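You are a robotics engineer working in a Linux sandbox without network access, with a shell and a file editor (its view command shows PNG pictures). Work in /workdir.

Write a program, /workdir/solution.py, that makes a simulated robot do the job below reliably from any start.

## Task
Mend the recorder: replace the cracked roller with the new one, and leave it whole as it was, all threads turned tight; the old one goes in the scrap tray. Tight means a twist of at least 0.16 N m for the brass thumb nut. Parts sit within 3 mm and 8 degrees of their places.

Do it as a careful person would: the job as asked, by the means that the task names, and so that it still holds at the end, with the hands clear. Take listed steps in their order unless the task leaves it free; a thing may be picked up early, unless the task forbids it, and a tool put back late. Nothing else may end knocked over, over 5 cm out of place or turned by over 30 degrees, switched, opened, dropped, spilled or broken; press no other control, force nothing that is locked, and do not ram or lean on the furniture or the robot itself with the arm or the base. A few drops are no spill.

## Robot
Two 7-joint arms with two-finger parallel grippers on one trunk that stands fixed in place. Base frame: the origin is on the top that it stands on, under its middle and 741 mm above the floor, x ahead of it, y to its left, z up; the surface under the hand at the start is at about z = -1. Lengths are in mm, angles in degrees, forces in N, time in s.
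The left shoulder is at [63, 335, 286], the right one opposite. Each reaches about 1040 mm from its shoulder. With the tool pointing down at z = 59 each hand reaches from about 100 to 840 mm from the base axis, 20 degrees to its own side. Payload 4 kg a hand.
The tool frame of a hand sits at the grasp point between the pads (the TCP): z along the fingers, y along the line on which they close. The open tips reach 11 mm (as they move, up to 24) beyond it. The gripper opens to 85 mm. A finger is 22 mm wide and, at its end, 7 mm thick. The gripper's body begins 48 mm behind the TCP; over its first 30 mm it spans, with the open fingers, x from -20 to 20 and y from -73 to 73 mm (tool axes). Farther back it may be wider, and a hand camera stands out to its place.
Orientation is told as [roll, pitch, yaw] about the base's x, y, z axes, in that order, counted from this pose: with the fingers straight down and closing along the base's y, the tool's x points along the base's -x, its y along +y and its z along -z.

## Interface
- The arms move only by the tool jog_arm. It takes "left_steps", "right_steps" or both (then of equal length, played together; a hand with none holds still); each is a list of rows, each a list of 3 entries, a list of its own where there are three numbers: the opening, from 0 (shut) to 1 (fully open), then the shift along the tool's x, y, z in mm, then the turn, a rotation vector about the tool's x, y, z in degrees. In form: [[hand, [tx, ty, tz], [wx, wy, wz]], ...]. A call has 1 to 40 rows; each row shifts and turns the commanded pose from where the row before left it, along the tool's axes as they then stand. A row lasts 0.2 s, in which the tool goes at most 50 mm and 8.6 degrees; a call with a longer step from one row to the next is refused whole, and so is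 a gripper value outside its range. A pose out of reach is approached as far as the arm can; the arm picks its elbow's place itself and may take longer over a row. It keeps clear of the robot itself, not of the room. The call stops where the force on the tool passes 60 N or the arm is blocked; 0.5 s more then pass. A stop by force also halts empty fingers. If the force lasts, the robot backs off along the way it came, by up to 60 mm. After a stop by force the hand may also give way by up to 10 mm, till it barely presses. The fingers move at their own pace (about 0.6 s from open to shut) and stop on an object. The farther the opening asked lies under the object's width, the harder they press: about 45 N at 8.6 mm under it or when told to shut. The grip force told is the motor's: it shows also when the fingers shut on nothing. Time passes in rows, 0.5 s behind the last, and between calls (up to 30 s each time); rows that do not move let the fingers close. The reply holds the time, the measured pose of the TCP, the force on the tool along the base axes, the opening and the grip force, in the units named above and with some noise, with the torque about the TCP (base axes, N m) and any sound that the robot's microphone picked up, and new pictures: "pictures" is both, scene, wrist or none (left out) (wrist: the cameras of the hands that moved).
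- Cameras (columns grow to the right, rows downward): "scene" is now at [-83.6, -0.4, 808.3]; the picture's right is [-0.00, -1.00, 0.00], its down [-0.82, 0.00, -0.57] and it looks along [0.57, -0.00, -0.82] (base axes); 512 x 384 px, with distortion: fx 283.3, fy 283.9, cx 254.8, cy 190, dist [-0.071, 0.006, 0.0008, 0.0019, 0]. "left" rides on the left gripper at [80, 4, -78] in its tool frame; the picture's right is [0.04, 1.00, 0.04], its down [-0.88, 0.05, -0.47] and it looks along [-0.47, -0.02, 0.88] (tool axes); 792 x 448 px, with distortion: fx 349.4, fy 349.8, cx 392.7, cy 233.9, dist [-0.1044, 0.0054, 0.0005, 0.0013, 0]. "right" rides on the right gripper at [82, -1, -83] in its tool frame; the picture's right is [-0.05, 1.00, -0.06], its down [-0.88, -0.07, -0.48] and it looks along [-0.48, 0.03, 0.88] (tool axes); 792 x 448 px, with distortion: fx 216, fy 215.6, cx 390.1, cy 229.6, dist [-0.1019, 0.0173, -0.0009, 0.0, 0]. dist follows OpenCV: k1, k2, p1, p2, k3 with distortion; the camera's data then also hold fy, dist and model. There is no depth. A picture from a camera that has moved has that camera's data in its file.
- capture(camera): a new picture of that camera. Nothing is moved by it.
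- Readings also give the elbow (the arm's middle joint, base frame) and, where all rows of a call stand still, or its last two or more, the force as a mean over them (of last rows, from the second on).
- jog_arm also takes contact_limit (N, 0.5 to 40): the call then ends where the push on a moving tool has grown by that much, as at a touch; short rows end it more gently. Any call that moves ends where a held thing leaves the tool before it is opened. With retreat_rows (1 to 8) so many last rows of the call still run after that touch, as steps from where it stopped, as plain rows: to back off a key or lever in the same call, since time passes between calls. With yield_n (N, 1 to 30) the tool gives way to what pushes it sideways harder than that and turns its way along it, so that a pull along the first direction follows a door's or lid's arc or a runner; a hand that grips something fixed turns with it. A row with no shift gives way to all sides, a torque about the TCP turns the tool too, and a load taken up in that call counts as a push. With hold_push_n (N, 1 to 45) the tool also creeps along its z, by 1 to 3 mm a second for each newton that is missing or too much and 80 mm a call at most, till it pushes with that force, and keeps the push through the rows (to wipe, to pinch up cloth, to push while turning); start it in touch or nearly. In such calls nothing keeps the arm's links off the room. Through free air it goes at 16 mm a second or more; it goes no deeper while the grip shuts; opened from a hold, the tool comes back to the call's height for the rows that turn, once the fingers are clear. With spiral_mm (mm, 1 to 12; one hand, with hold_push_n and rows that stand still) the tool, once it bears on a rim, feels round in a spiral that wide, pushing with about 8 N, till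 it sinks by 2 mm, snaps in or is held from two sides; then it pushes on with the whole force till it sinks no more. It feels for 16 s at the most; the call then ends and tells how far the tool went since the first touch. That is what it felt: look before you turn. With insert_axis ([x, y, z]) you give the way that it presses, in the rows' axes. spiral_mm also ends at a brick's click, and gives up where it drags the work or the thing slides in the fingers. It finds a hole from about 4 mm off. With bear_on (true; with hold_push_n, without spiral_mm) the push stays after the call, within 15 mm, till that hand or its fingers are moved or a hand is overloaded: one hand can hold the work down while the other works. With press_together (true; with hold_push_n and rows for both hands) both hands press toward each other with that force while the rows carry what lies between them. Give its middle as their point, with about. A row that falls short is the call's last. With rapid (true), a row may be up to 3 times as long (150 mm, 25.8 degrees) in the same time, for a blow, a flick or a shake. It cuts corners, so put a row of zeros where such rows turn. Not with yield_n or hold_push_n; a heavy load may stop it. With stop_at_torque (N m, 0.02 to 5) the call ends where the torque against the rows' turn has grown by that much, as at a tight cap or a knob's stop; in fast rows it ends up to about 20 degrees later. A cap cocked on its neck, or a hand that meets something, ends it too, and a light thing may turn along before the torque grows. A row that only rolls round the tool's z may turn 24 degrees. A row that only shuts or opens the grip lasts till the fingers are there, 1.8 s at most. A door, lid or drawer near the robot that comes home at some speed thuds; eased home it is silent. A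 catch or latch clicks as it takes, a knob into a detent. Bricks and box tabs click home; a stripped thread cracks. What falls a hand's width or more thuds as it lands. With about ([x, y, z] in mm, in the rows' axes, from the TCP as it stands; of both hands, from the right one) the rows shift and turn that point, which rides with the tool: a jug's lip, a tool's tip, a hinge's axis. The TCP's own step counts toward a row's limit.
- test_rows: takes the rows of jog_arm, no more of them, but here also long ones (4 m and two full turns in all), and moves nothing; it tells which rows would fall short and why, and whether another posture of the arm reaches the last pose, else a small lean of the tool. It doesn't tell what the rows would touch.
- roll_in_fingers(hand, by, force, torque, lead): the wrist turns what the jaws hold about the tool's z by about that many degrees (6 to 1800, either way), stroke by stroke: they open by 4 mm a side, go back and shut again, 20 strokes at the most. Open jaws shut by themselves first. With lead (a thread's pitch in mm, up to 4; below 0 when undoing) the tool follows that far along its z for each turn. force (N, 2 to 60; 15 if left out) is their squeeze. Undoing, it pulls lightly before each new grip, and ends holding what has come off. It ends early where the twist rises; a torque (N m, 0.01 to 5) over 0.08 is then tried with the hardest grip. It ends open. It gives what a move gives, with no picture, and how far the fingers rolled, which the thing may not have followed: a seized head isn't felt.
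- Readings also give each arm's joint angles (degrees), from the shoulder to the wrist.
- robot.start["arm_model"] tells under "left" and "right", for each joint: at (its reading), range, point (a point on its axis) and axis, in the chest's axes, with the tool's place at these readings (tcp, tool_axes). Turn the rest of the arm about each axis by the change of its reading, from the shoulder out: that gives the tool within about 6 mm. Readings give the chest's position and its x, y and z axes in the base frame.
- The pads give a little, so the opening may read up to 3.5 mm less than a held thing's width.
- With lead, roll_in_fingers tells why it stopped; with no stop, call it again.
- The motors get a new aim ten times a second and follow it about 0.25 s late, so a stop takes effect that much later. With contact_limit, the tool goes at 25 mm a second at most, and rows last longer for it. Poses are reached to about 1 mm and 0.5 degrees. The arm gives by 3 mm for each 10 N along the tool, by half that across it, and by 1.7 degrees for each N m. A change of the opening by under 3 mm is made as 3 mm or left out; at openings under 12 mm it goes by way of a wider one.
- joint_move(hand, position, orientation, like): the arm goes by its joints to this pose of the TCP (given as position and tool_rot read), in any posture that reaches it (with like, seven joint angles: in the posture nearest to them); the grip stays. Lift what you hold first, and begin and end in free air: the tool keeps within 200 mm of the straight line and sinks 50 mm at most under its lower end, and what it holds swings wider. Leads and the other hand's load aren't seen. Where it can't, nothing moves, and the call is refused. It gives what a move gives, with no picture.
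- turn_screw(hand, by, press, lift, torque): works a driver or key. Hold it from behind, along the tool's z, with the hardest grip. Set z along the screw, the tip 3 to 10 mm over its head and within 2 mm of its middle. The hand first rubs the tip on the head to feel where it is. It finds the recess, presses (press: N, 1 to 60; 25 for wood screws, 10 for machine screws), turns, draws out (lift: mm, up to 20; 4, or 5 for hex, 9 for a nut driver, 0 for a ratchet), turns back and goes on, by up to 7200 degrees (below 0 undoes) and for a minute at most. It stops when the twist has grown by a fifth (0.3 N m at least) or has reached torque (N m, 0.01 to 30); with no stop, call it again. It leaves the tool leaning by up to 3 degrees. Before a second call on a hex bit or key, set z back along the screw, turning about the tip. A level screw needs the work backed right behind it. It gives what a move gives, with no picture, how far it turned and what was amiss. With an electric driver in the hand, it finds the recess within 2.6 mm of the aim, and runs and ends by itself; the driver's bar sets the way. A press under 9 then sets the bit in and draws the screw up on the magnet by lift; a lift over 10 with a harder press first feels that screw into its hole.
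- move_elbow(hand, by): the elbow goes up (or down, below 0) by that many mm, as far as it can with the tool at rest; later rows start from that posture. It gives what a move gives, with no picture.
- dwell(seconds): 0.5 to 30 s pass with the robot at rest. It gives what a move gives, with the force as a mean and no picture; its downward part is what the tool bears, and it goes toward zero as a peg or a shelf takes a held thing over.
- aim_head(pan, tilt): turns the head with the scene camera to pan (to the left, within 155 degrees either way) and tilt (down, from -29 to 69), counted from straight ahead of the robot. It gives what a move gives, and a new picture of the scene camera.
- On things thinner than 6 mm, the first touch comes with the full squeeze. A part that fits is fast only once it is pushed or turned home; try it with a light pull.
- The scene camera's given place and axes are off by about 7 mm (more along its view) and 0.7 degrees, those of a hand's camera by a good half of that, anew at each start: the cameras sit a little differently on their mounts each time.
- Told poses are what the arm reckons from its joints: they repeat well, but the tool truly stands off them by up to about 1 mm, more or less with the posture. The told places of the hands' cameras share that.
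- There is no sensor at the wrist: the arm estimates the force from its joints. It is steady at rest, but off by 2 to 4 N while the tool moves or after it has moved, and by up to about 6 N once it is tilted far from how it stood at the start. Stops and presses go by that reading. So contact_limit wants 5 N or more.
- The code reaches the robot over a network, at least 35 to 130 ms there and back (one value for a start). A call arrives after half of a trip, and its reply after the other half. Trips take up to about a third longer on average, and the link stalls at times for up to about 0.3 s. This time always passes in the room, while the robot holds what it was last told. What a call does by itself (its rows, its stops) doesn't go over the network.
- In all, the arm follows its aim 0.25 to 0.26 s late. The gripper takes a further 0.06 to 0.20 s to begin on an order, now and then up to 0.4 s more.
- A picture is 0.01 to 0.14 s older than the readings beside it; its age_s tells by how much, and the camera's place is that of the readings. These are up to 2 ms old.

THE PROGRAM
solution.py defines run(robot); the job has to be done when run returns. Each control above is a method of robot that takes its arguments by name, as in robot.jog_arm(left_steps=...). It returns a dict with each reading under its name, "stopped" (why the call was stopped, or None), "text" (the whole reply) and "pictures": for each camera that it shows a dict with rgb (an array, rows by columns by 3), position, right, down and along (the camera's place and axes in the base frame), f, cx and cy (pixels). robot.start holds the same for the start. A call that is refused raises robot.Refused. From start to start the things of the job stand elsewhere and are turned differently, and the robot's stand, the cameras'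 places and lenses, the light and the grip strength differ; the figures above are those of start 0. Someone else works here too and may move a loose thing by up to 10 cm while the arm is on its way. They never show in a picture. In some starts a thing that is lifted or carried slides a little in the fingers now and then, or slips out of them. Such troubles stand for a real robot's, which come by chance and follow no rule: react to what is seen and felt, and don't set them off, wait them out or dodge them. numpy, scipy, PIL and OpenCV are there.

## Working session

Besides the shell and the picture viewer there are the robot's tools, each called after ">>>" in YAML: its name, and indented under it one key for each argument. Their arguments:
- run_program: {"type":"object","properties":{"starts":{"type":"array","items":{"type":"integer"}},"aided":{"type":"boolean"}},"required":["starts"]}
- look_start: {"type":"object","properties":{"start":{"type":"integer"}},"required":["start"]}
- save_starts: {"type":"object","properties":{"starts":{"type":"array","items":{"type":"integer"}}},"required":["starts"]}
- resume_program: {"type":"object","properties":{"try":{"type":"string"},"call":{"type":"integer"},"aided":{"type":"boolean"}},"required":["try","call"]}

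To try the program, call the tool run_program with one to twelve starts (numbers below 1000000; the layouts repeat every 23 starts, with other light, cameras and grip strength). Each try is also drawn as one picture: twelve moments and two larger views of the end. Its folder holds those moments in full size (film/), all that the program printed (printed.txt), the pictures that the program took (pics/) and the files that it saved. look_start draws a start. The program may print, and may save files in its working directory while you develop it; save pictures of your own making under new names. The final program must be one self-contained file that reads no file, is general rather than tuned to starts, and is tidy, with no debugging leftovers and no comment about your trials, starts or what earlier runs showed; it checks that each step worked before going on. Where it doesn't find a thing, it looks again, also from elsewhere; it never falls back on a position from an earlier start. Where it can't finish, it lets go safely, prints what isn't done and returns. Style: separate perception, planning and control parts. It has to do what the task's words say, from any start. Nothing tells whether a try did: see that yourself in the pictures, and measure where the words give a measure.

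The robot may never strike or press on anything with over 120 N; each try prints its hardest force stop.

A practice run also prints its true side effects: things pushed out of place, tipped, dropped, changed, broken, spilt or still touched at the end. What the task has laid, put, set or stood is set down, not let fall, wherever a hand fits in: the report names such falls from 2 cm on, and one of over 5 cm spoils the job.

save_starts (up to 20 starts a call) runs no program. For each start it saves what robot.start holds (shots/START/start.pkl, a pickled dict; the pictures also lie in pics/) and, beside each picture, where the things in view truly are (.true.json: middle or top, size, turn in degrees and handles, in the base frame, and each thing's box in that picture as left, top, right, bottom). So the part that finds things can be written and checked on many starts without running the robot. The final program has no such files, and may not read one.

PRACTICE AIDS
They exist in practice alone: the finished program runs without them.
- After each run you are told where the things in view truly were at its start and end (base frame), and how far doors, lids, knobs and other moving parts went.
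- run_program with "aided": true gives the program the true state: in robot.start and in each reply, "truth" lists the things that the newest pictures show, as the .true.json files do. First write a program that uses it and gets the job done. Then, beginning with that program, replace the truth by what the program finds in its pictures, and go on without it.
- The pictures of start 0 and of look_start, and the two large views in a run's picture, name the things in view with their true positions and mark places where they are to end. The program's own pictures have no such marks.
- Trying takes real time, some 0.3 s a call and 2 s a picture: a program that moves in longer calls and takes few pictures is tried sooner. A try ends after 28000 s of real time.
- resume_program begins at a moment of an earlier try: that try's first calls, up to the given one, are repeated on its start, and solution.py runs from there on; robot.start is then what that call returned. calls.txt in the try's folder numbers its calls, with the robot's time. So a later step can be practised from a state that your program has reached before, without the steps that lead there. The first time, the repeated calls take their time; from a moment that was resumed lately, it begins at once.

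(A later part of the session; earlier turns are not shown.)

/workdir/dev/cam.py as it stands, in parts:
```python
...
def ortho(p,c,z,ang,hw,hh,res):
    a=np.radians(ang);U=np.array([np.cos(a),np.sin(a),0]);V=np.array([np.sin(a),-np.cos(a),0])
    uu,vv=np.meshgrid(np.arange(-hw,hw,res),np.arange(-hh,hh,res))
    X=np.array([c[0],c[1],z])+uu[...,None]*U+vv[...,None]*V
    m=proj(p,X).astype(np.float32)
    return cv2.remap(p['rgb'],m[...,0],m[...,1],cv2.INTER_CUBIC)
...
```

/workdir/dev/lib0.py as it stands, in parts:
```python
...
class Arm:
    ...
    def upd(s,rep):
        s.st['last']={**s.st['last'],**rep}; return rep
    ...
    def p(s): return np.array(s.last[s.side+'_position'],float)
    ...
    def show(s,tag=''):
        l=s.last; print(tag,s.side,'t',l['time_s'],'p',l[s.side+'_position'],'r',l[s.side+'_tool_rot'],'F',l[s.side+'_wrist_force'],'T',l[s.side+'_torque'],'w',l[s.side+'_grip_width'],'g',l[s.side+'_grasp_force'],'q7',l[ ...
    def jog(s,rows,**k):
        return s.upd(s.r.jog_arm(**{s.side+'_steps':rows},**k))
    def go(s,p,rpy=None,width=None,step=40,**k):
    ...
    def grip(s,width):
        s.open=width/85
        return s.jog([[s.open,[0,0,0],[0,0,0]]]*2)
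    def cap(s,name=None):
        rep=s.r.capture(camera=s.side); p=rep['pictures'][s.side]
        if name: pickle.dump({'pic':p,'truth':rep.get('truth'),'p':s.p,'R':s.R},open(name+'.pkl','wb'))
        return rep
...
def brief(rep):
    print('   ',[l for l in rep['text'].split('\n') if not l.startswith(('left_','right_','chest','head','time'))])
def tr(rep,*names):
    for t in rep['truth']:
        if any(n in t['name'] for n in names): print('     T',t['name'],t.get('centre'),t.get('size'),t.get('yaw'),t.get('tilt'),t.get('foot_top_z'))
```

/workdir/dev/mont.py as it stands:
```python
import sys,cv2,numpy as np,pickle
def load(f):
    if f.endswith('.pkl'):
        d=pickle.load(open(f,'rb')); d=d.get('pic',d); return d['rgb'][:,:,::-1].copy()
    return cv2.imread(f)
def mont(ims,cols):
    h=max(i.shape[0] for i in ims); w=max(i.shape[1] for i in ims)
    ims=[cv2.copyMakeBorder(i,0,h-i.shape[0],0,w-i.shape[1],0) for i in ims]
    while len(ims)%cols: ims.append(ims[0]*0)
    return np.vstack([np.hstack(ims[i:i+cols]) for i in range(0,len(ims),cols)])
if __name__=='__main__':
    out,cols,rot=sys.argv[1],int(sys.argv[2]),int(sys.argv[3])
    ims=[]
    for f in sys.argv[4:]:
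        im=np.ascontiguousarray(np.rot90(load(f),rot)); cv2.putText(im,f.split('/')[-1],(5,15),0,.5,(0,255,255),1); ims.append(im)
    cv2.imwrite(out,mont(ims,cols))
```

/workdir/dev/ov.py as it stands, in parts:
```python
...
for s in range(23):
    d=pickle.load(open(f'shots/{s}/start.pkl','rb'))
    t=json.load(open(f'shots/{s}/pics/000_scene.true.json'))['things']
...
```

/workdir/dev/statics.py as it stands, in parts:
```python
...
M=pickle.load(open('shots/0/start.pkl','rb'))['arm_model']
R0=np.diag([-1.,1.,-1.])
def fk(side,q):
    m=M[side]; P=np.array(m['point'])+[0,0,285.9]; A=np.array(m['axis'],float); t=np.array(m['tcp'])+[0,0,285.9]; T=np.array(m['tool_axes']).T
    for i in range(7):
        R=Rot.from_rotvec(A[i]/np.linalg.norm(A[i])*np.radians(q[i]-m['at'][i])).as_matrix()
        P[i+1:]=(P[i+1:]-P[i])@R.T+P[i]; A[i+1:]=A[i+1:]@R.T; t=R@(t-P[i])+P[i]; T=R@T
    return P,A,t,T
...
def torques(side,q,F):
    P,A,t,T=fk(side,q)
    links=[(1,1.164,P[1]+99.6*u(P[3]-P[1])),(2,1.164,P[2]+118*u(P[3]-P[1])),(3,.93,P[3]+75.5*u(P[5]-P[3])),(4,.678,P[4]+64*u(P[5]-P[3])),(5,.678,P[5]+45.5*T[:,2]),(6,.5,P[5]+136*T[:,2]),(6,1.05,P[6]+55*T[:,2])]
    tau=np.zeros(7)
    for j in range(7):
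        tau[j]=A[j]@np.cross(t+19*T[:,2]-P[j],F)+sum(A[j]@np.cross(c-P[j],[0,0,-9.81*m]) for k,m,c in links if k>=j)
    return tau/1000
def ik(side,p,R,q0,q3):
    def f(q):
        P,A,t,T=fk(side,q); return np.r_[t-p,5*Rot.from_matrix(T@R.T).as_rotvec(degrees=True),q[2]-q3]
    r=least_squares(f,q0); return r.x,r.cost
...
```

>>> resume_program:
  try: "runs/021_start0"
  call: 304
  aided: true

```text
start 0: the program ran to its end; ended at 685 s after 24 calls; force stops 0; side effects: none; picture: runs/023_start0/film.png
truly, at the start (base frame, mm): new roller middle [497.0, -197.0, 16.0], turned -45.0 degrees; head cover middle [579.0, -16.0, 100.0], turned 97.0 degrees; brass thumb nut middle [586.0, -68.0, 126.0], turned 97.0 degrees; brass thumb nut middle [573.0, 36.0, 126.0], turned 97.0 degrees; reel scrap top [483.0, -296.0, 14.0], turned 156.0 degrees; recorder leaflet middle [209.0, -10.0, 124.0], turned 92.0 degrees; reel tape recorder middle [522.0, -23.0, 70.0], turned 97.0 degrees; scrap tray middle [483.0, -296.0, 21.0], turned 156.0 degrees; tour t-shirt middle [275.0, -465.0, 34.0], its own corners (two of the hem, then the upper outer ends) [[255.0, -403.0, 0.0], [298.0, -457.0, 0.0], [255.0, -569.0, 0.0], [234.0, -485.0, 0.0]], the middle of its top edge [251.0, -478.0, 75.0], 17% lying open; recorder project board middle [535.0, 1.0, 11.0], turned 85.0 degrees
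truly, at the end (base frame, mm): new roller middle [580.0, 0.0, 91.0], turned 76.0 degrees; head cover middle [592.0, 240.0, 30.0], turned 97.0 degrees; roller cap middle [580.0, 0.0, 109.0], turned 136.0 degrees; brass thumb nut middle [442.0, 197.0, 16.0], turned -30.0 degrees; brass thumb nut middle [481.0, 198.0, 16.0], turned 0.0 degrees; cracked roller middle [483.0, 280.0, 16.0], turned 60.0 degrees; reel scrap top [483.0, -296.0, 14.0], turned 156.0 degrees; reel tape recorder middle [522.0, -24.0, 70.0], turned 97.0 degrees; recorder project board middle [535.0, 0.0, 11.0], turned 85.0 degrees; tour t-shirt middle [275.0, -465.0, 34.0], its own corners (two of the hem, then the upper outer ends) [[255.0, -403.0, 0.0], [298.0, -457.0, 0.0], [255.0, -569.0, 0.0], [234.0, -485.0, 0.0]], the middle of its top edge [251.0, -478.0, 75.0], 17% lying open; scrap tray middle [483.0, -296.0, 21.0], turned 156.0 degrees; recorder leaflet middle [209.0, -10.0, 124.0], turned 92.0 degrees
.07, 0.09, 0.04] w 18.5 g 45.4 q7 -66.0 
push left t 670.2 p [578.9, 0.4, 132.9] r [0.6, 0.2, -143.0] F [0.5, -0.7, 11.1] T [-0.13, 0.1, 0.07] w 18.5 g 44.6 q7 -66.0 
push left t 671.2 p [578.8, 0.4, 132.9] r [0.7, 0.2, -143.0] F [2.0, -0.3, 16.2] T [-0.11, 0.09, 0.07] w 18.5 g 44.6 q7 -66.0 
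push left t 672.2 p [578.8, 0.5, 132.8] r [0.8, 0.2, -143.1] F [0.2, 0.0, 21.3] T [-0.11, 0.14, 0.07] w 18.5 g 44.6 q7 -65.9 
push left t 673.2 p [578.7, 0.6, 132.7] r [1.1, 0.3, -143.1] F [-0.4, -0.1, 26.6] T [-0.11, 0.14, 0.07] w 18.5 g 44.4 q7 -65.8 
push left t 674.2 p [578.7, 0.7, 132.6] r [1.4, 0.4, -143.0] F [-0.6, 0.7, 32.0] T [-0.1, 0.17, 0.05] w 18.5 g 44.5 q7 -65.9 
push left t 675.2 p [578.7, 0.7, 131.8] r [1.8, 0.5, -143.0] F [1.5, -0.7, 35.1] T [-0.27, 0.06, 0.05] w 18.5 g 45.0 q7 -65.8 
   SOUND heard: snap
push left t 676.2 p [578.7, 0.8, 131.8] r [2.0, 0.6, -143.1] F [0.7, -0.4, 40.1] T [-0.27, 0.07, 0.04] w 18.5 g 44.6 q7 -65.7 
push left t 677.2 p [578.5, 0.8, 131.8] r [2.3, 0.7, -143.1] F [1.0, -1.0, 44.1] T [-0.33, 0.04, 0.15] w 18.5 g 44.8 q7 -65.7 
     T new roller [579.0, 0.0, 91.0] [22.0, 22.0, 11.0] 76.0 0 [85.0, 96.0]
     T roller spacer [580.0, 1.0, 100.0] [15.0, 14.0, 7.0] 99.0 0 [96.0, 104.0]
     T roller cap [579.0, 0.0, 109.0] [19.0, 19.0, 10.0] 133.0 1 [104.0, 114.0]
back left t 678.7 p [579.6, 0.1, 131.7] r [-0.1, -0.2, -143.0] F [-2.9, 0.6, -0.2] T [-0.26, -0.12, 0.12] w 18.5 g 45.0 q7 -65.9 
pull left t 679.5 p [579.7, -0.0, 131.7] r [-0.4, -0.2, -143.0] F [-4.7, 1.9, -4.0] T [-0.19, -0.12, 0.09] w 18.5 g 44.9 q7 -66.0 
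pull left t 680.3 p [579.9, 0.1, 131.8] r [-0.5, -0.2, -143.1] F [-3.2, 0.9, -9.4] T [-0.21, -0.14, 0.09] w 18.5 g 44.5 q7 -66.0 
pull left t 681.1 p [580.0, 0.1, 131.8] r [-0.7, -0.3, -143.0] F [-4.6, 2.3, -13.2] T [-0.29, -0.17, 0.06] w 18.5 g 45.1 q7 -66.0 
pull left t 681.9 p [579.9, -0.2, 132.0] r [-0.9, -0.4, -143.0] F [-5.6, 3.3, -14.9] T [-0.31, -0.17, 0.09] w 18.5 g 44.8 q7 -66.1 
relaxed left t 682.7 p [579.6, 0.0, 132.1] r [-0.1, -0.1, -143.0] F [-2.4, 0.8, -2.5] T [-0.19, -0.05, 0.05] w 18.5 g 44.9 q7 -66.0 
     T new roller [580.0, 0.0, 91.0] [22.0, 22.0, 11.0] 76.0 0 [85.0, 96.0]
     T head cover [592.0, 240.0, 30.0] [131.0, 45.0, 39.0] 97.0 0 [10.0, 49.0]
     T roller cap [580.0, 0.0, 109.0] [19.0, 19.0, 10.0] 136.0 0 [104.0, 114.0]
     T brass thumb nut [442.0, 197.0, 16.0] [22.0, 21.0, 12.0] -30.0 0 [10.0, 22.0]
     T brass thumb nut [481.0, 198.0, 16.0] [22.0, 21.0, 12.0] 0.0 0 [10.0, 22.0]
```

```bash
cd /workdir && head -14 runs/023_start0/printed.txt | cut -c1-220; tail -2 runs/023_start0/calls.txt; cat dev/lib0.py > solution.py && cat >> solution.py <<'EOF'
def snd(r):
    for l in r['text'].split('\n'):
        if 'heard' in l or 'sound' in l: print('   SOUND',l)
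def run(robot):
    st={'last':robot.start}
    L=Arm(robot,'left',st); Rr=Arm(robot,'right',st)
    Z=[[0,0,0],[0,0,0]]
    L.go([592,240,190],[0,0,97],width=65); L.go([592,240,100]); L.go([592,240,52.5]); L.go([592,240,52.5],[0,0,97]); L.grip(40); L.show('cover')
    L.go([592,240,200]); C=[579.5,-16.5]
    L.go([*C,200]); L.go([*C,176],[0,0,97]); L.go([*C,176],[0,0,97]); tr(L.cap('v1'),'cover')
    L.go([*C,140],step=5,contact_limit=6)
    brief(L.go([*C,118],step=1.5,contact_limit=6)); L.show('cover down'); tr(L.cap('v2'),'cover')
    if L.p[2]>126:
        brief(L.jog([[L.open,*Z]]*5,hold_push_n=6,spiral_mm=4)); L.show('spiral'); tr(L.cap('v3'),'cover')
    if L.p[2]>126: return
    L.grip(60); L.go([*C,190]); tr(L.cap('v4'),'cover')
    N=[573,35.5]
    L.go([481,198,190],[0,0,180],width=32); L.go([481,198,37]); L.go([481,198,37],[0,0,180]); L.grip(18); L.show('nut'); L.go([481,198,190])
    L.go([*N,190],[0,0,280]); L.go([*N,161]); L.go([*N,161],[0,0,280]); tr(L.cap('t0'),'nut')
    brief(L.go([*N,146],step=0.7,contact_limit=6)); L.show('nut down'); tr(L.cap('t1'),'nut')
    for k in range(3):
        r=L.jog([[L.open,[0,0,0],[0,0,23]]]*4,hold_push_n=5); snd(r); L.show('turn')
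    tr(L.cap('t2'),'nut')
    L.jog([[L.open,[0,0,-3],[0,0,0]]]*3); L.show('pull'); L.jog([[L.open,[0,0,3],[0,0,0]]]*2); L.show('relax')
    for k in range(3):
        r=L.upd(robot.roll_in_fingers(hand='left',by=1800,force=20,lead=1,torque=0.25)); brief(r); L.show('roll'); tr(L.cap('t3'),'nut')
        if r['stopped']: break
EOF
```

```text
back left t 664.3 p [579.0, 0.3, 139.6] r [0.5, 0.1, -142.6] F [0.1, -0.2, 1.3] T [0.0, 0.1, -0.01] w 18.5 g 45.2 q7 -66.4 
     T new roller [579.0, 0.0, 91.0] [22.0, 22.0, 11.0] 76.0 0 [85.0, 96.0]
     T roller spacer [580.0, 0.0, 100.0] [15.0, 14.0, 7.0] 99.0 0 [96.0, 104.0]
     T roller cap [580.0, 0.0, 117.0] [19.0, 19.0, 10.0] 134.0 0 [112.0, 122.0]
down left t 668.0 p [579.5, 0.1, 132.8] r [0.0, 0.0, -143.0] F [-0.8, 0.6, 2.0] T [-0.13, 0.15, 0.08] w 18.5 g 45.0 q7 -66.1 stopped in row 15 (left hand): the force on the tool changed by as muc
     T new roller [579.0, 0.0, 91.0] [22.0, 22.0, 11.0] 76.0 0 [85.0, 96.0]
     T roller spacer [580.0, 0.0, 100.0] [15.0, 14.0, 7.0] 99.0 0 [96.0, 104.0]
     T roller cap [580.0, 0.0, 110.0] [19.0, 19.0, 10.0] 133.0 0 [105.0, 115.0]
push left t 669.1 p [579.0, 0.6, 132.8] r [0.3, 0.1, -143.0] F [-0.2, 0.0, 6.2] T [-0.07, 0.09, 0.04] w 18.5 g 45.4 q7 -66.0 
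push left t 670.2 p [578.9, 0.4, 132.9] r [0.6, 0.2, -143.0] F [0.5, -0.7, 11.1] T [-0.13, 0.1, 0.07] w 18.5 g 44.6 q7 -66.0 
push left t 671.2 p [578.8, 0.4, 132.9] r [0.7, 0.2, -143.0] F [2.0, -0.3, 16.2] T [-0.11, 0.09, 0.07] w 18.5 g 44.6 q7 -66.0 
push left t 672.2 p [578.8, 0.5, 132.8] r [0.8, 0.2, -143.1] F [0.2, 0.0, 21.3] T [-0.11, 0.14, 0.07] w 18.5 g 44.6 q7 -65.9 
push left t 673.2 p [578.7, 0.6, 132.7] r [1.1, 0.3, -143.1] F [-0.4, -0.1, 26.6] T [-0.11, 0.14, 0.07] w 18.5 g 44.4 q7 -65.8 
push left t 674.2 p [578.7, 0.7, 132.6] r [1.4, 0.4, -143.0] F [-0.6, 0.7, 32.0] T [-0.1, 0.17, 0.05] w 18.5 g 44.5 q7 -65.9 
327 685.0 s jog_arm
328 685.1 s capture
```

>>> resume_program:
  try: "runs/023_start0"
  call: 328
  aided: true

```text
start 0: the program ran to its end; ended at 882 s after 37 calls; force stops 0; side effects: none; picture: runs/024_start0/film.png
truly, at the start (base frame, mm): new roller middle [497.0, -197.0, 16.0], turned -45.0 degrees; head cover middle [579.0, -16.0, 100.0], turned 97.0 degrees; brass thumb nut middle [586.0, -68.0, 126.0], turned 97.0 degrees; brass thumb nut middle [573.0, 36.0, 126.0], turned 97.0 degrees; reel scrap top [483.0, -296.0, 14.0], turned 156.0 degrees; recorder leaflet middle [209.0, -10.0, 124.0], turned 92.0 degrees; reel tape recorder middle [522.0, -23.0, 70.0], turned 97.0 degrees; scrap tray middle [483.0, -296.0, 21.0], turned 156.0 degrees; tour t-shirt middle [275.0, -465.0, 34.0], its own corners (two of the hem, then the upper outer ends) [[255.0, -403.0, 0.0], [298.0, -457.0, 0.0], [255.0, -569.0, 0.0], [234.0, -485.0, 0.0]], the middle of its top edge [251.0, -478.0, 75.0], 17% lying open; recorder project board middle [535.0, 1.0, 11.0], turned 85.0 degrees
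truly, at the end (base frame, mm): head cover middle [579.0, -16.0, 100.0], turned 97.0 degrees; brass thumb nut middle [441.0, 197.0, 16.0], turned -30.0 degrees; brass thumb nut middle [573.0, 35.0, 126.0], turned -65.0 degrees; cracked roller middle [483.0, 280.0, 16.0], turned 60.0 degrees; reel scrap top [483.0, -296.0, 14.0], turned 156.0 degrees; reel tape recorder middle [522.0, -24.0, 70.0], turned 97.0 degrees; recorder project board middle [535.0, 0.0, 11.0], turned 85.0 degrees; tour t-shirt middle [275.0, -465.0, 34.0], its own corners (two of the hem, then the upper outer ends) [[255.0, -403.0, 0.0], [298.0, -457.0, 0.0], [255.0, -569.0, 0.0], [234.0, -485.0, 0.0]], the middle of its top edge [251.0, -478.0, 75.0], 17% lying open; recorder leaflet middle [209.0, -10.0, 124.0], turned 92.0 degrees; scrap tray middle [483.0, -296.0, 21.0], turned 156.0 degrees; red patch plug middle [501.0, 445.0, 6.0], turned -37.0 degrees
t left t 714.9 p [481.0, 197.8, 37.5] r [0.3, 0.2, -179.8] F [-0.9, -1.2, 0.6] T [0.17, -0.11, -0.09] w 21.3 g 18.6 q7 -18.3 
     T brass thumb nut [442.0, 197.0, 16.0] [22.0, 21.0, 12.0] -30.0 0 [10.0, 22.0]
     T brass thumb nut [573.0, 35.0, 140.0] [22.0, 21.0, 12.0] 100.0 0 [134.0, 146.0]
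    ["left joints allow a turn about the tool's z of: [340.0, -70.0]", "stopped in row 14 (left hand): the force on the tool changed by as much as was asked; the commanded pose now lies on the row's line, as far along as the tool got"]
nut down left t 724.9 p [573.6, 35.8, 152.3] r [-0.2, -0.1, -80.0] F [0.3, 0.9, 0.3] T [-0.01, -0.04, 0.04] w 21.3 g 18.4 q7 -118.8 stopped in row 14 (left hand): the force on the tool changed by as muc
     T brass thumb nut [442.0, 197.0, 16.0] [22.0, 21.0, 12.0] -30.0 0 [10.0, 22.0]
     T brass thumb nut [574.0, 35.0, 131.0] [22.0, 21.0, 12.0] 100.0 0 [125.0, 137.0]
turn left t 728.0 p [573.7, 35.5, 151.9] r [0.0, 0.1, -172.2] F [0.1, 1.6, 3.5] T [0.16, 0.02, 0.07] w 21.3 g 18.2 q7 -37.8 
turn left t 731.0 p [573.4, 35.2, 151.7] r [-0.2, 0.3, 95.7] F [1.3, 0.3, 5.2] T [0.1, -0.06, 0.02] w 21.3 g 18.1 q7 43.4 
turn left t 734.2 p [573.1, 35.2, 151.3] r [-0.3, -0.3, 3.8] F [1.4, 1.7, 4.6] T [-0.05, -0.09, 0.07] w 21.3 g 18.0 q7 125.1 
     T brass thumb nut [442.0, 197.0, 16.0] [22.0, 21.0, 12.0] -30.0 0 [10.0, 22.0]
     T brass thumb nut [573.0, 35.0, 130.0] [22.0, 21.0, 12.0] -176.0 0 [124.0, 136.0]
pull left t 735.6 p [573.1, 35.2, 151.4] r [-0.2, -0.2, 3.9] F [5.3, -1.3, -9.7] T [-0.11, -0.24, 0.04] w 21.3 g 18.0 q7 125.2 
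relax left t 736.6 p [573.1, 35.2, 151.3] r [-0.2, -0.3, 3.9] F [2.8, 0.6, -0.4] T [-0.02, -0.12, 0.04] w 21.3 g 18.1 q7 125.1 
    ['fingers rolled: 940.0', 'strokes: 6']
roll left t 807.4 p [573.2, 35.9, 148.9] r [-0.6, 0.2, -36.8] F [-0.8, -0.3, 1.2] T [0.02, -0.05, 0.0] w 32.5 g 0.1 q7 164.3 
     T brass thumb nut [442.0, 197.0, 16.0] [22.0, 21.0, 12.0] -30.0 0 [10.0, 22.0]
     T brass thumb nut [573.0, 35.0, 128.0] [22.0, 21.0, 12.0] -37.0 0 [122.0, 134.0]
    ['fingers rolled: 733.0', 'strokes: 7', 'stopped: the twist at the wrist rose to the torque asked for']
roll left t 881.7 p [573.4, 35.3, 147.3] r [0.5, 0.5, 115.4] F [-0.1, -1.1, 0.0] T [0.01, -0.11, -0.1] w 32.5 g 0.1 q7 29.6 the twist at the wrist rose to the torque asked for
     T brass thumb nut [441.0, 197.0, 16.0] [22.0, 21.0, 12.0] -30.0 0 [10.0, 22.0]
     T brass thumb nut [573.0, 35.0, 126.0] [22.0, 21.0, 12.0] -65.0 0 [120.0, 132.0]
```

```bash
cd /workdir && head -8 runs/024_start0/printed.txt | cut -c1-220; tail -2 runs/024_start0/calls.txt; python -c "
import pickle
for t in pickle.load(open('runs/024_start0/t3.pkl','rb'))['truth']: print(t)"; cat dev/lib0.py > solution.py && cat >> solution.py <<'EOF'
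def snd(r):
    for l in r['text'].split('\n'):
        if 'heard' in l or 'sound' in l: print('   SOUND',l)
def run(robot):
    st={'last':robot.start}
    L=Arm(robot,'left',st); Rr=Arm(robot,'right',st)
    Z=[[0,0,0],[0,0,0]]
    N=[573,35.5]
    L.go([*N,147],[0,0,230]); L.go([*N,147],[0,0,230]); L.grip(0); L.show('grip')
    def sh(tag):
        l=L.last; r=L.r.capture(camera='left') if tag=='c' else None
        print(l['left_tool_rot'][2],l['left_torque'][2],l['left_wrist_force'],[t['yaw'] for t in r['truth'] if 'nut' in t['name'] and t['centre'][2]>100] if r else '')
    sh('c')
    for k in range(8):
        snd(L.jog([[0,[0,0,0],[0,0,-5]]])); sh('')
    sh('c')
    for k in range(36):
        snd(L.jog([[0,[0,0,0],[0,0,4]]])); sh('c' if k%6==5 else '')
    L.grip(32)
EOF
```

```text
cover left t 693.5 p [592.0, 239.3, 52.8] r [0.3, -0.1, 96.9] F [-1.1, 1.0, 2.0] T [-0.1, -0.1, 0.11] w 45.1 g 18.4 q7 59.3 
     T head cover [579.0, -16.0, 153.0] [131.0, 45.0, 39.0] 97.0 1 [133.0, 173.0]
    ["left joints allow a turn about the tool's z of: [150.0, -250.0]", "stopped in row 14 (left hand): the force on the tool changed by as much as was asked; the commanded pose now lies on the row's line, as far along a
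cover down left t 705.8 p [579.2, -16.7, 123.1] r [0.2, 0.2, 96.8] F [0.1, -0.1, 0.3] T [0.02, -0.06, -0.02] w 45.1 g 18.6 q7 40.3 stopped in row 14 (left hand): the force on the tool changed by as muc
     T head cover [579.0, -16.0, 100.0] [131.0, 45.0, 39.0] 97.0 0 [80.0, 120.0]
     T head cover [579.0, -16.0, 100.0] [131.0, 45.0, 39.0] 97.0 0 [80.0, 120.0]
nut left t 714.9 p [481.0, 197.8, 37.5] r [0.3, 0.2, -179.8] F [-0.9, -1.2, 0.6] T [0.17, -0.11, -0.09] w 21.3 g 18.6 q7 -18.3 
     T brass thumb nut [442.0, 197.0, 16.0] [22.0, 21.0, 12.0] -30.0 0 [10.0, 22.0]
364 881.7 s roll_in_fingers
365 881.8 s capture
{'name': 'head cover', 'centre': [579.0, -16.0, 100.0], 'size': [131.0, 45.0, 39.0], 'yaw': 97.0, 'tilt': 0, 'foot_top_z': [80.0, 120.0]}
{'name': 'brass thumb nut', 'centre': [441.0, 197.0, 16.0], 'size': [22.0, 21.0, 12.0], 'yaw': -30.0, 'tilt': 0, 'foot_top_z': [10.0, 22.0]}
{'name': 'brass thumb nut', 'centre': [573.0, 35.0, 126.0], 'size': [22.0, 21.0, 12.0], 'yaw': -65.0, 'tilt': 0, 'foot_top_z': [120.0, 132.0]}
{'name': 'cracked roller', 'centre': [483.0, 280.0, 16.0], 'size': [22.0, 22.0, 11.0], 'yaw': 60.0, 'tilt': 0, 'foot_top_z': [10.0, 21.0]}
{'name': 'reel scrap', 'top': [483.0, -296.0, 14.0], 'size': [87.0, 74.0], 'yaw': 156.0}
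{'name': 'reel tape recorder', 'centre': [522.0, -24.0, 70.0], 'size': [281.0, 216.0, 119.0], 'yaw': 97.0, 'tilt': 0, 'foot_top_z': [10.0, 129.0]}
{'name': 'recorder project board', 'centre': [535.0, 0.0, 11.0], 'size': [656.0, 300.0, 24.0], 'yaw': 85.0, 'tilt': 0, 'foot_top_z': [-1.0, 23.0]}
{'name': 'tour t-shirt', 'centre': [275.0, -465.0, 34.0], 'corners': [[178.0, -454.0, 30.0], [281.0, -588.0, 4.0], [386.0, -505.0, 1.0], [231.0, -374.0, 58.0]], 'top_z': 101.0, 'own_corners': [[255.0, -403.0, 0.0], [298.0, -457.0, 0.0], [255.0, -569.0, 0.0], [234.0, -485.0, 0.0]], 'lies_open': 0.17, 'neck': [251.0, -478.0, 75.0]}
{'name': 'recorder leaflet', 'centre': [209.0, -10.0, 124.0], 'size': [395.0, 181.0, 249.0], 'yaw': 92.0, 'tilt': 0, 'foot_top_z': [-1.0, 248.0]}
{'name': 'scrap tray', 'centre': [483.0, -296.0, 21.0], 'size': [93.0, 80.0, 21.0], 'yaw': 156.0, 'tilt': 0, 'foot_top_z': [10.0, 31.0]}
```

>>> resume_program:
  try: "runs/024_start0"
  call: 365
  aided: true

```text
start 0: the program ran to its end; ended at 926 s after 56 calls; force stops 0; side effects: none; picture: runs/025_start0/film.png
truly, at the start (base frame, mm): new roller middle [497.0, -197.0, 16.0], turned -45.0 degrees; head cover middle [579.0, -16.0, 100.0], turned 97.0 degrees; brass thumb nut middle [586.0, -68.0, 126.0], turned 97.0 degrees; brass thumb nut middle [573.0, 36.0, 126.0], turned 97.0 degrees; reel scrap top [483.0, -296.0, 14.0], turned 156.0 degrees; recorder leaflet middle [209.0, -10.0, 124.0], turned 92.0 degrees; reel tape recorder middle [522.0, -23.0, 70.0], turned 97.0 degrees; scrap tray middle [483.0, -296.0, 21.0], turned 156.0 degrees; tour t-shirt middle [275.0, -465.0, 34.0], its own corners (two of the hem, then the upper outer ends) [[255.0, -403.0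, 0.0], [298.0, -457.0, 0.0], [255.0, -569.0, 0.0], [234.0, -485.0, 0.0]], the middle of its top edge [251.0, -478.0, 75.0], 17% lying open; recorder project board middle [535.0, 1.0, 11.0], turned 85.0 degrees
truly, at the end (base frame, mm): head cover middle [578.0, -16.0, 100.0], turned 97.0 degrees; brass thumb nut middle [441.0, 197.0, 16.0], turned -30.0 degrees; brass thumb nut middle [573.0, 35.0, 126.0], turned -82.0 degrees; cracked roller middle [483.0, 280.0, 16.0], turned 60.0 degrees; reel scrap top [483.0, -296.0, 14.0], turned 156.0 degrees; reel tape recorder middle [522.0, -24.0, 70.0], turned 97.0 degrees; recorder project board middle [535.0, 0.0, 11.0], turned 85.0 degrees; tour t-shirt middle [275.0, -465.0, 34.0], its own corners (two of the hem, then the upper outer ends) [[255.0, -403.0, 0.0], [298.0, -457.0, 0.0], [255.0, -569.0, 0.0], [234.0, -485.0, 0.0]], the middle of its top edge [251.0, -478.0, 75.0], 17% lying open; recorder leaflet middle [209.0, -10.0, 124.0], turned 92.0 degrees; scrap tray middle [483.0, -296.0, 21.0], turned 156.0 degrees; red patch plug middle [501.0, 445.0, 6.0], turned -37.0 degrees
grip left t 887.8 p [572.7, 34.9, 147.9] r [0.1, 0.0, -130.1] F [0.8, -1.3, 0.8] T [0.29, 0.33, -0.06] w 22.1 g 44.7 q7 -71.5 
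-130.1 -0.06 [0.8, -1.3, 0.8] [-65.0]
-125.2 -0.19 [1.5, -0.4, 0.7] 
-120.4 -0.26 [-0.4, 0.1, 1.8] 
-115.4 0.03 [1.2, -0.8, 1.1] 
-110.1 0.0 [0.2, -0.1, 1.3] 
-105.0 -0.24 [0.6, -2.3, 1.0] 
-100.1 0.08 [1.0, -2.3, 0.5] 
-95.2 0.01 [0.7, -2.7, 0.4] 
-90.3 -0.02 [0.1, -2.7, 0.1] 
-90.3 -0.02 [0.1, -2.7, 0.1] [-25.0]
-94.1 -0.03 [-0.2, -1.0, 0.9] 
-98.0 -0.08 [-0.9, -2.6, 1.2] 
-102.0 -0.11 [-0.5, -0.6, 1.2] 
-105.9 0.08 [-1.5, -0.5, 2.1] 
-109.7 0.04 [-2.0, -0.2, 1.7] 
-114.0 0.04 [-1.9, -0.4, 1.0] [-47.0]
-117.9 0.02 [-1.0, 0.8, 1.0] 
-121.7 0.12 [-1.0, 1.0, 0.2] 
-125.9 0.12 [-0.7, 0.9, 0.0] 
-129.5 0.21 [-1.1, 1.2, 0.2] 
-133.4 0.1 [-0.6, 0.7, 1.5] 
-137.3 0.27 [0.4, 0.8, 0.2] [-65.0]
-141.4 0.41 [0.1, 0.7, 0.1] 
-145.1 0.34 [0.5, -0.8, 0.5] 
-149.2 0.55 [-0.1, 0.0, 0.7] 
-153.2 0.53 [0.3, -0.8, 0.3] 
-157.2 0.49 [-0.1, -0.3, -0.1] 
-161.4 0.38 [0.1, -0.7, 0.3] [-79.0]
-165.3 0.33 [0.2, 0.1, 0.6] 
-169.5 0.16 [-0.1, 1.3, 1.2] 
-173.4 0.27 [-0.1, 0.7, 1.3] 
-177.5 0.2 [0.5, 1.0, 0.1] 
178.1 0.14 [0.2, 0.1, 0.8] 
174.2 0.09 [-0.1, 1.3, 1.1] [-80.0]
170.8 0.44 [0.7, 0.7, 0.7] 
166.8 0.57 [0.6, 0.6, 0.4] 
162.9 0.35 [1.7, 0.3, 0.1] 
158.4 0.49 [1.3, 0.5, 0.7] 
154.5 0.36 [1.1, 0.4, 0.8] 
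150.6 0.16 [1.1, 0.5, 1.0] [-81.0]
146.4 0.27 [0.1, 0.8, 0.7] 
142.1 0.12 [0.7, 0.7, 0.4] 
138.3 0.01 [0.2, 1.0, 0.4] 
134.6 0.27 [-0.9, 0.0, 1.2] 
130.6 0.34 [-0.4, 0.5, 1.2] 
126.9 0.48 [0.1, 0.1, 0.7] [-82.0]
```

```bash
cd /workdir && cat > dev/cap2.py <<'EOF'
import sys; sys.path.insert(0,'dev')
from statics import *
import json
np.set_printoptions(precision=1,suppress=True,linewidth=170)
def rpy2R(r): return Rot.from_euler('xyz',r,degrees=True).as_matrix()@R0
print(M['left']['range'])
def best(side,S,yaw,tilt,wl):
    lim=np.array([36,36,36,36,wl,wl,wl.])
    R=rpy2R([0,tilt,yaw if side=='left' else yaw+180]); p=np.r_[S,109]-19*R[:,2]
    sg=1 if side=='left' else -1
    q=np.array([30,50,0,70,0,60,60 if side=='left' else 30.])
    out=[]
    for q3 in np.arange(0,-121,-10):
        q,c=ik(side,p,R,q,q3)
        if c>1: break
        g=torques(side,q,np.zeros(3)); e=torques(side,q,np.array([0,0,-1.]))-g
        cap=(lim-g*np.sign(e))/np.maximum(abs(e),1e-6)
        out.append((round(cap.min()),q3,cap.argmin()+1,round(fk(side,q)[0][3][2])))
    return max(out) if out else (0,0,0,0)
for s in range(23):
    t=json.load(open(f'shots/{s}/pics/000_scene.true.json'))['things']
    for cam in('left','right'): t+=json.load(open(f'shots/{s}/pics/000_{cam}.true.json'))['things']
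    g=lambda n:[x for x in t if x['name']==n]
    c=g('head cover')[0]; a=np.radians(c['yaw']); U=np.array([np.cos(a),np.sin(a)]); C=np.array(c['centre'][:2]); S=C+16.5*U
    dl=lambda p:int(np.hypot(p[0]-63,p[1]-335)); dr=lambda p:int(np.hypot(p[0]-63,p[1]+335))
    nr=g('new roller'); tr=g('scrap tray')[0]['centre']
    print(s,'C',C,c['yaw'],'S',dl(S),dr(S),'nutR',dl(C-53*U),dr(C-53*U),'nutL',dl(C+53*U),dr(C+53*U),'new',(dl(nr[0]['centre']),dr(nr[0]['centre']),nr[0]['tilt']) if nr else None,'tray',dl(tr),dr(tr),
      ' L',*['%d/q%d/j%d/z%d'%best('left',S,c['yaw'],tl,wl) for tl,wl in((40,9),(55,13))],' R',*['%d/q%d/j%d/z%d'%best('right',S,c['yaw'],tl,wl) for tl,wl in((40,9),(55,13))])
EOF
python dev/cap2.py
```

```text
  File "/workdir/dev/cap2.py", line 8
    lim=np.array([36,36,36,36,wl,wl,wl.])
                                       ^
SyntaxError: invalid syntax
```

```bash
cd /workdir && sed -i 's/wl,wl,wl\.\]/wl,wl,wl],float/' dev/cap2.py && time python dev/cap2.py
```

```text
[[-175.0, 175.0], [-126.0, 126.0], [-175.0, 175.0], [2.0, 145.0], [-175.0, 175.0], [-117.0, 117.0], [-175.0, 175.0]]
0 C [579. -16.] 97.0 S 613 613 nutR 660 586 nutL 590 630 new (686, 455, 0) tray 757 421  L 42/q-60/j2/z497 53/q-60/j2/z450  R 40/q-80/j2/z393 47/q-100/j2/z243
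1 C [550. 172.] 86.0 S 509 715 nutR 529 663 nutL 502 744 new (619, 693, 0) tray 669 500  L 50/q-100/j5/z300 54/q-50/j5/z472  R 26/q-70/j2/z431 34/q-80/j2/z343
2 C [546.  39.] 95.0 S 556 619 nutR 599 583 nutL 536 641 new (691, 471, 0) tray 620 374  L 58/q-60/j2/z514 63/q-50/j2/z498  R 43/q-80/j2/z401 48/q-70/j3/z395
3 C [576.  57.] 103.0 S 572 652 nutR 619 625 nutL 549 669 new (731, 521, 0) tray 683 427  L 55/q-60/j2/z515 60/q-50/j2/z502  R 30/q-80/j2/z382 36/q-90/j2/z291
4 C [564. -94.] 86.0 S 649 564 nutR 692 531 nutL 629 584 new (799, 506, 0) tray 779 356  L 35/q-80/j2/z393 44/q-80/j3/z341  R 57/q-70/j6/z463 57/q-50/j2/z488
5 C [561.   0.] 84.0 S 592 610 nutR 626 567 nutL 577 635 new (665, 472, 0) tray 637 367  L 47/q-80/j2/z400 51/q-110/j3/z191  R 44/q-60/j2/z500 53/q-60/j3/z453
6 C [558. -38.] 79.0 S 612 588 nutR 644 543 nutL 598 613 new (714, 635, 0) tray 809 449  L 39/q-80/j2/z392 47/q-80/j3/z339  R 48/q-60/j6/z514 56/q-50/j2/z502
7 C [548. 161.] 102.0 S 506 702 nutR 545 665 nutL 489 724 new (714, 561, 0) tray 596 436  L 74/q-60/j3/z526 70/q-50/j3/z505  R 24/q-80/j2/z378 30/q-80/j2/z333
8 C [569.  24.] 85.0 S 586 631 nutR 619 587 nutL 572 655 new None tray 650 405  L 47/q-80/j2/z400 51/q-110/j3/z192  R 41/q-70/j6/z452 48/q-60/j2/z447
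9 C [570.  32.] 90.0 S 582 635 nutR 619 596 nutL 565 658 new (702, 485, 0) tray 789 615  L 50/q-70/j2/z453 55/q-60/j3/z442  R 40/q-80/j2/z399 47/q-70/j3/z395
10 C [572. -14.] 85.0 S 609 611 nutR 644 571 nutL 592 635 new (813, 506, 0) tray 670 387  L 42/q-80/j2/z397 49/q-70/j3/z389  R 45/q-70/j6/z456 52/q-60/j2/z448
11 C [566. -30.] 86.0 S 612 597 nutR 651 559 nutL 595 620 new (733, 516, 0) tray 732 374  L 43/q-80/j2/z399 48/q-70/j3/z392  R 47/q-70/j6/z458 54/q-60/j3/z450
12 C [572.  -1.] 83.0 S 602 619 nutR 635 575 nutL 588 644 new (745, 472, 0) tray 664 395  L 42/q-80/j2/z395 49/q-70/j2/z387  R 41/q-60/j2/z497 51/q-60/j2/z451
13 C [552.  78.] 94.0 S 543 649 nutR 582 610 nutL 526 672 new (745, 592, 0) tray 802 548  L 60/q-60/j2/z511 64/q-50/j2/z494  R 36/q-80/j2/z396 44/q-70/j2/z391
14 C [544.  76.] 109.0 S 534 638 nutR 586 615 nutL 508 653 new (651, 510, 16) tray 738 477  L 63/q-50/j2/z573 60/q-60/j3/z481  R 32/q-80/j2/z383 37/q-80/j2/z333
15 C [517.  -5.] 87.0 S 558 571 nutR 598 529 nutL 539 596 new (712, 620, 0) tray 667 389  L 56/q-60/j2/z509 61/q-50/j2/z493  R 55/q-60/j2/z516 61/q-50/j2/z502
16 C [540. -42.] 87.0 S 598 569 nutR 640 531 nutL 578 591 new (832, 500, 16) tray 740 381  L 48/q-70/j2/z454 54/q-60/j3/z445  R 54/q-60/j2/z510 59/q-50/j2/z496
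17 C [571. -54.] 90.0 S 629 588 nutR 673 556 nutL 609 607 new (782, 551, 0) tray 695 356  L 41/q-80/j2/z400 47/q-70/j3/z395  R 48/q-70/j2/z452 54/q-60/j3/z442
18 C [610. 156.] 86.0 S 571 746 nutR 590 697 nutL 564 773 new None tray 654 481  L 42/q-80/j5/z390 46/q-80/j5/z335  R 20/q-70/j2/z412 26/q-80/j2/z335
19 C [575. 143.] 78.0 S 544 714 nutR 557 657 nutL 541 744 new (699, 619, 0) tray 692 515  L 42/q-110/j2/z255 45/q-60/j5/z413  R 27/q-70/j2/z437 36/q-80/j2/z346
20 C [537. -73.] 79.0 S 617 552 nutR 653 509 nutL 600 577 new (785, 527, 0) tray 746 349  L 40/q-80/j2/z395 47/q-70/j2/z388  R 56/q-50/j2/z558 67/q-50/j3/z510
21 C [534. -48.] 95.0 S 595 559 nutR 645 530 nutL 571 577 new (791, 570, 0) tray 747 370  L 49/q-60/j2/z510 54/q-60/j3/z461  R 58/q-70/j2/z460 56/q-50/j2/z484
22 C [568. -49.] 75.0 S 628 592 nutR 656 544 nutL 616 618 new None tray 681 349  L 33/q-80/j2/z383 38/q-80/j2/z333  R 45/q-50/j2/z548 55/q-50/j2/z504
real	0m21.411s
user	0m21.033s
sys	0m0.188s
```

```bash
cd /workdir && cat > dev/ov2.py <<'EOF'
import sys; sys.path.insert(0,'dev')
import pickle,json,numpy as np,cv2
from cam import *
from mont import mont
ims=[]
for s in range(23):
    d=pickle.load(open(f'shots/{s}/start.pkl','rb'))
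    t=json.load(open(f'shots/{s}/pics/000_scene.true.json'))['things']
    g=lambda n:[x for x in t if x['name']==n]
    b=g('recorder project board')[0]; r=g('reel tape recorder')[0]
    a=np.radians(b['yaw']);U=np.array([np.cos(a),np.sin(a),0]);V=np.array([np.sin(a),-np.cos(a),0])
    rel=lambda x:(int((np.array(x['centre'])-b['centre'])@U),int((np.array(x['centre'])-b['centre'])@V),x['yaw']-b['yaw'])
    print(s,b['size'],b['centre'],b['yaw'],'rec',rel(r),r['size'],'tray',rel(g('scrap tray')[0]),'new',[(rel(x),x['foot_top_z'],x['size']) for x in g('new roller')],r['foot_top_z'],g('head cover')[0]['size'],g('head cover')[0]['foot_top_z'],g('brass thumb nut')[0]['size'])
    im=ortho(d['pictures']['scene'],[520,0],10,-90,480,260,2)[:,:,::-1].copy()
    cv2.putText(im,str(s),(10,30),0,1,(0,255,255),2); ims.append(im)
cv2.imwrite('tmp/m.png',mont(ims,4))
EOF
python dev/ov2.py
```

```text
0 [656.0, 300.0, 24.0] [535.0, 1.0, 11.0] 85.0 rec (-25, -10, 12.0) [281.0, 216.0, 119.0] tray (-300, -25, 71.0) new [((-200, -20, -130.0), [10.0, 21.0], [22.0, 22.0, 11.0])] [10.0, 129.0] [131.0, 45.0, 39.0] [80.0, 120.0] [22.0, 21.0, 12.0]
1 [657.0, 300.0, 24.0] [509.0, 168.0, 6.0] 86.0 rec (7, -17, 0.0) [281.0, 216.0, 119.0] tray (-313, 39, -236.0) new [((-86, 121, -139.0), [5.0, 16.0], [23.0, 23.0, 11.0])] [5.0, 124.0] [131.0, 45.0, 39.0] [75.0, 115.0] [23.0, 21.0, 12.0]
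2 [683.0, 312.0, 25.0] [510.0, 50.0, 9.0] 87.0 rec (-17, -24, 8.0) [293.0, 224.0, 124.0] tray (-238, -92, -87.0) new [((-240, 14, -150.0), [14.0, 26.0], [23.0, 23.0, 12.0])] [8.0, 132.0] [137.0, 47.0, 41.0] [81.0, 122.0] [23.0, 22.0, 13.0]
3 [658.0, 301.0, 24.0] [541.0, 25.0, 11.0] 92.0 rec (18, -21, 11.0) [282.0, 216.0, 119.0] tray (-234, -77, -172.0) new [((-221, 17, -52.0), [16.0, 27.0], [23.0, 23.0, 11.0])] [10.0, 130.0] [132.0, 45.0, 39.0] [81.0, 120.0] [23.0, 21.0, 12.0]
4 [682.0, 312.0, 25.0] [524.0, -108.0, 12.0] 88.0 rec (17, -21, -2.0) [292.0, 224.0, 124.0] tray (-254, -96, -85.0) new [((-175, 49, -144.0), [11.0, 23.0], [23.0, 23.0, 12.0])] [11.0, 135.0] [136.0, 47.0, 41.0] [84.0, 125.0] [23.0, 22.0, 13.0]
5 [656.0, 300.0, 24.0] [512.0, 3.0, 4.0] 87.0 rec (2, -9, -3.0) [281.0, 216.0, 119.0] tray (-210, -95, 88.0) new [((-167, 0, -90.0), [3.0, 15.0], [22.0, 22.0, 11.0])] [3.0, 122.0] [131.0, 45.0, 39.0] [74.0, 113.0] [22.0, 21.0, 12.0]
6 [659.0, 301.0, 24.0] [524.0, -38.0, 6.0] 85.0 rec (8, -23, -6.0) [282.0, 216.0, 120.0] tray (-300, 14, -260.0) new [((-31, 124, -121.0), [5.0, 17.0], [23.0, 23.0, 11.0])] [5.0, 125.0] [132.0, 45.0, 40.0] [76.0, 116.0] [23.0, 21.0, 12.0]
7 [680.0, 311.0, 25.0] [501.0, 134.0, 9.0] 96.0 rec (16, -10, 6.0) [292.0, 224.0, 123.0] tray (-249, -82, -59.0) new [((-287, 61, -77.0), [8.0, 20.0], [23.0, 23.0, 12.0])] [8.0, 132.0] [136.0, 47.0, 41.0] [81.0, 122.0] [23.0, 22.0, 13.0]
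8 [648.0, 296.0, 24.0] [517.0, 36.0, 7.0] 92.0 rec (-7, -5, -7.0) [278.0, 213.0, 118.0] tray (-226, -81, 55.0) new [] [6.0, 124.0] [130.0, 44.0, 39.0] [76.0, 115.0] [22.0, 21.0, 12.0]
9 [649.0, 297.0, 24.0] [537.0, 47.0, 10.0] 91.0 rec (-14, -24, -1.0) [278.0, 213.0, 118.0] tray (-232, 117, -201.0) new [((-239, -14, 73.0), [9.0, 20.0], [22.0, 22.0, 11.0])] [9.0, 127.0] [130.0, 45.0, 39.0] [79.0, 117.0] [22.0, 21.0, 12.0]
10 [669.0, 306.0, 25.0] [516.0, -15.0, 7.0] 88.0 rec (5, -3, -3.0) [287.0, 220.0, 121.0] tray (-211, -74, -251.0) new [((-286, 62, -4.0), [6.0, 17.0], [23.0, 23.0, 11.0])] [6.0, 127.0] [134.0, 46.0, 40.0] [77.0, 117.0] [23.0, 22.0, 12.0]
11 [682.0, 312.0, 25.0] [514.0, -21.0, 9.0] 86.0 rec (-5, -8, 0.0) [292.0, 224.0, 124.0] tray (-279, -59, -250.0) new [((-178, 60, -95.0), [8.0, 20.0], [23.0, 23.0, 12.0])] [8.0, 132.0] [136.0, 47.0, 41.0] [81.0, 122.0] [23.0, 22.0, 13.0]Traceback (most recent call last):
  File "/workdir/dev/ov2.py", line 10, in <module>
    b=g('recorder project board')[0]; r=g('reel tape recorder')[0]
      ~~~~~~~~~~~~~~~~~~~~~~~~~~~^^^
IndexError: list index out of range
```

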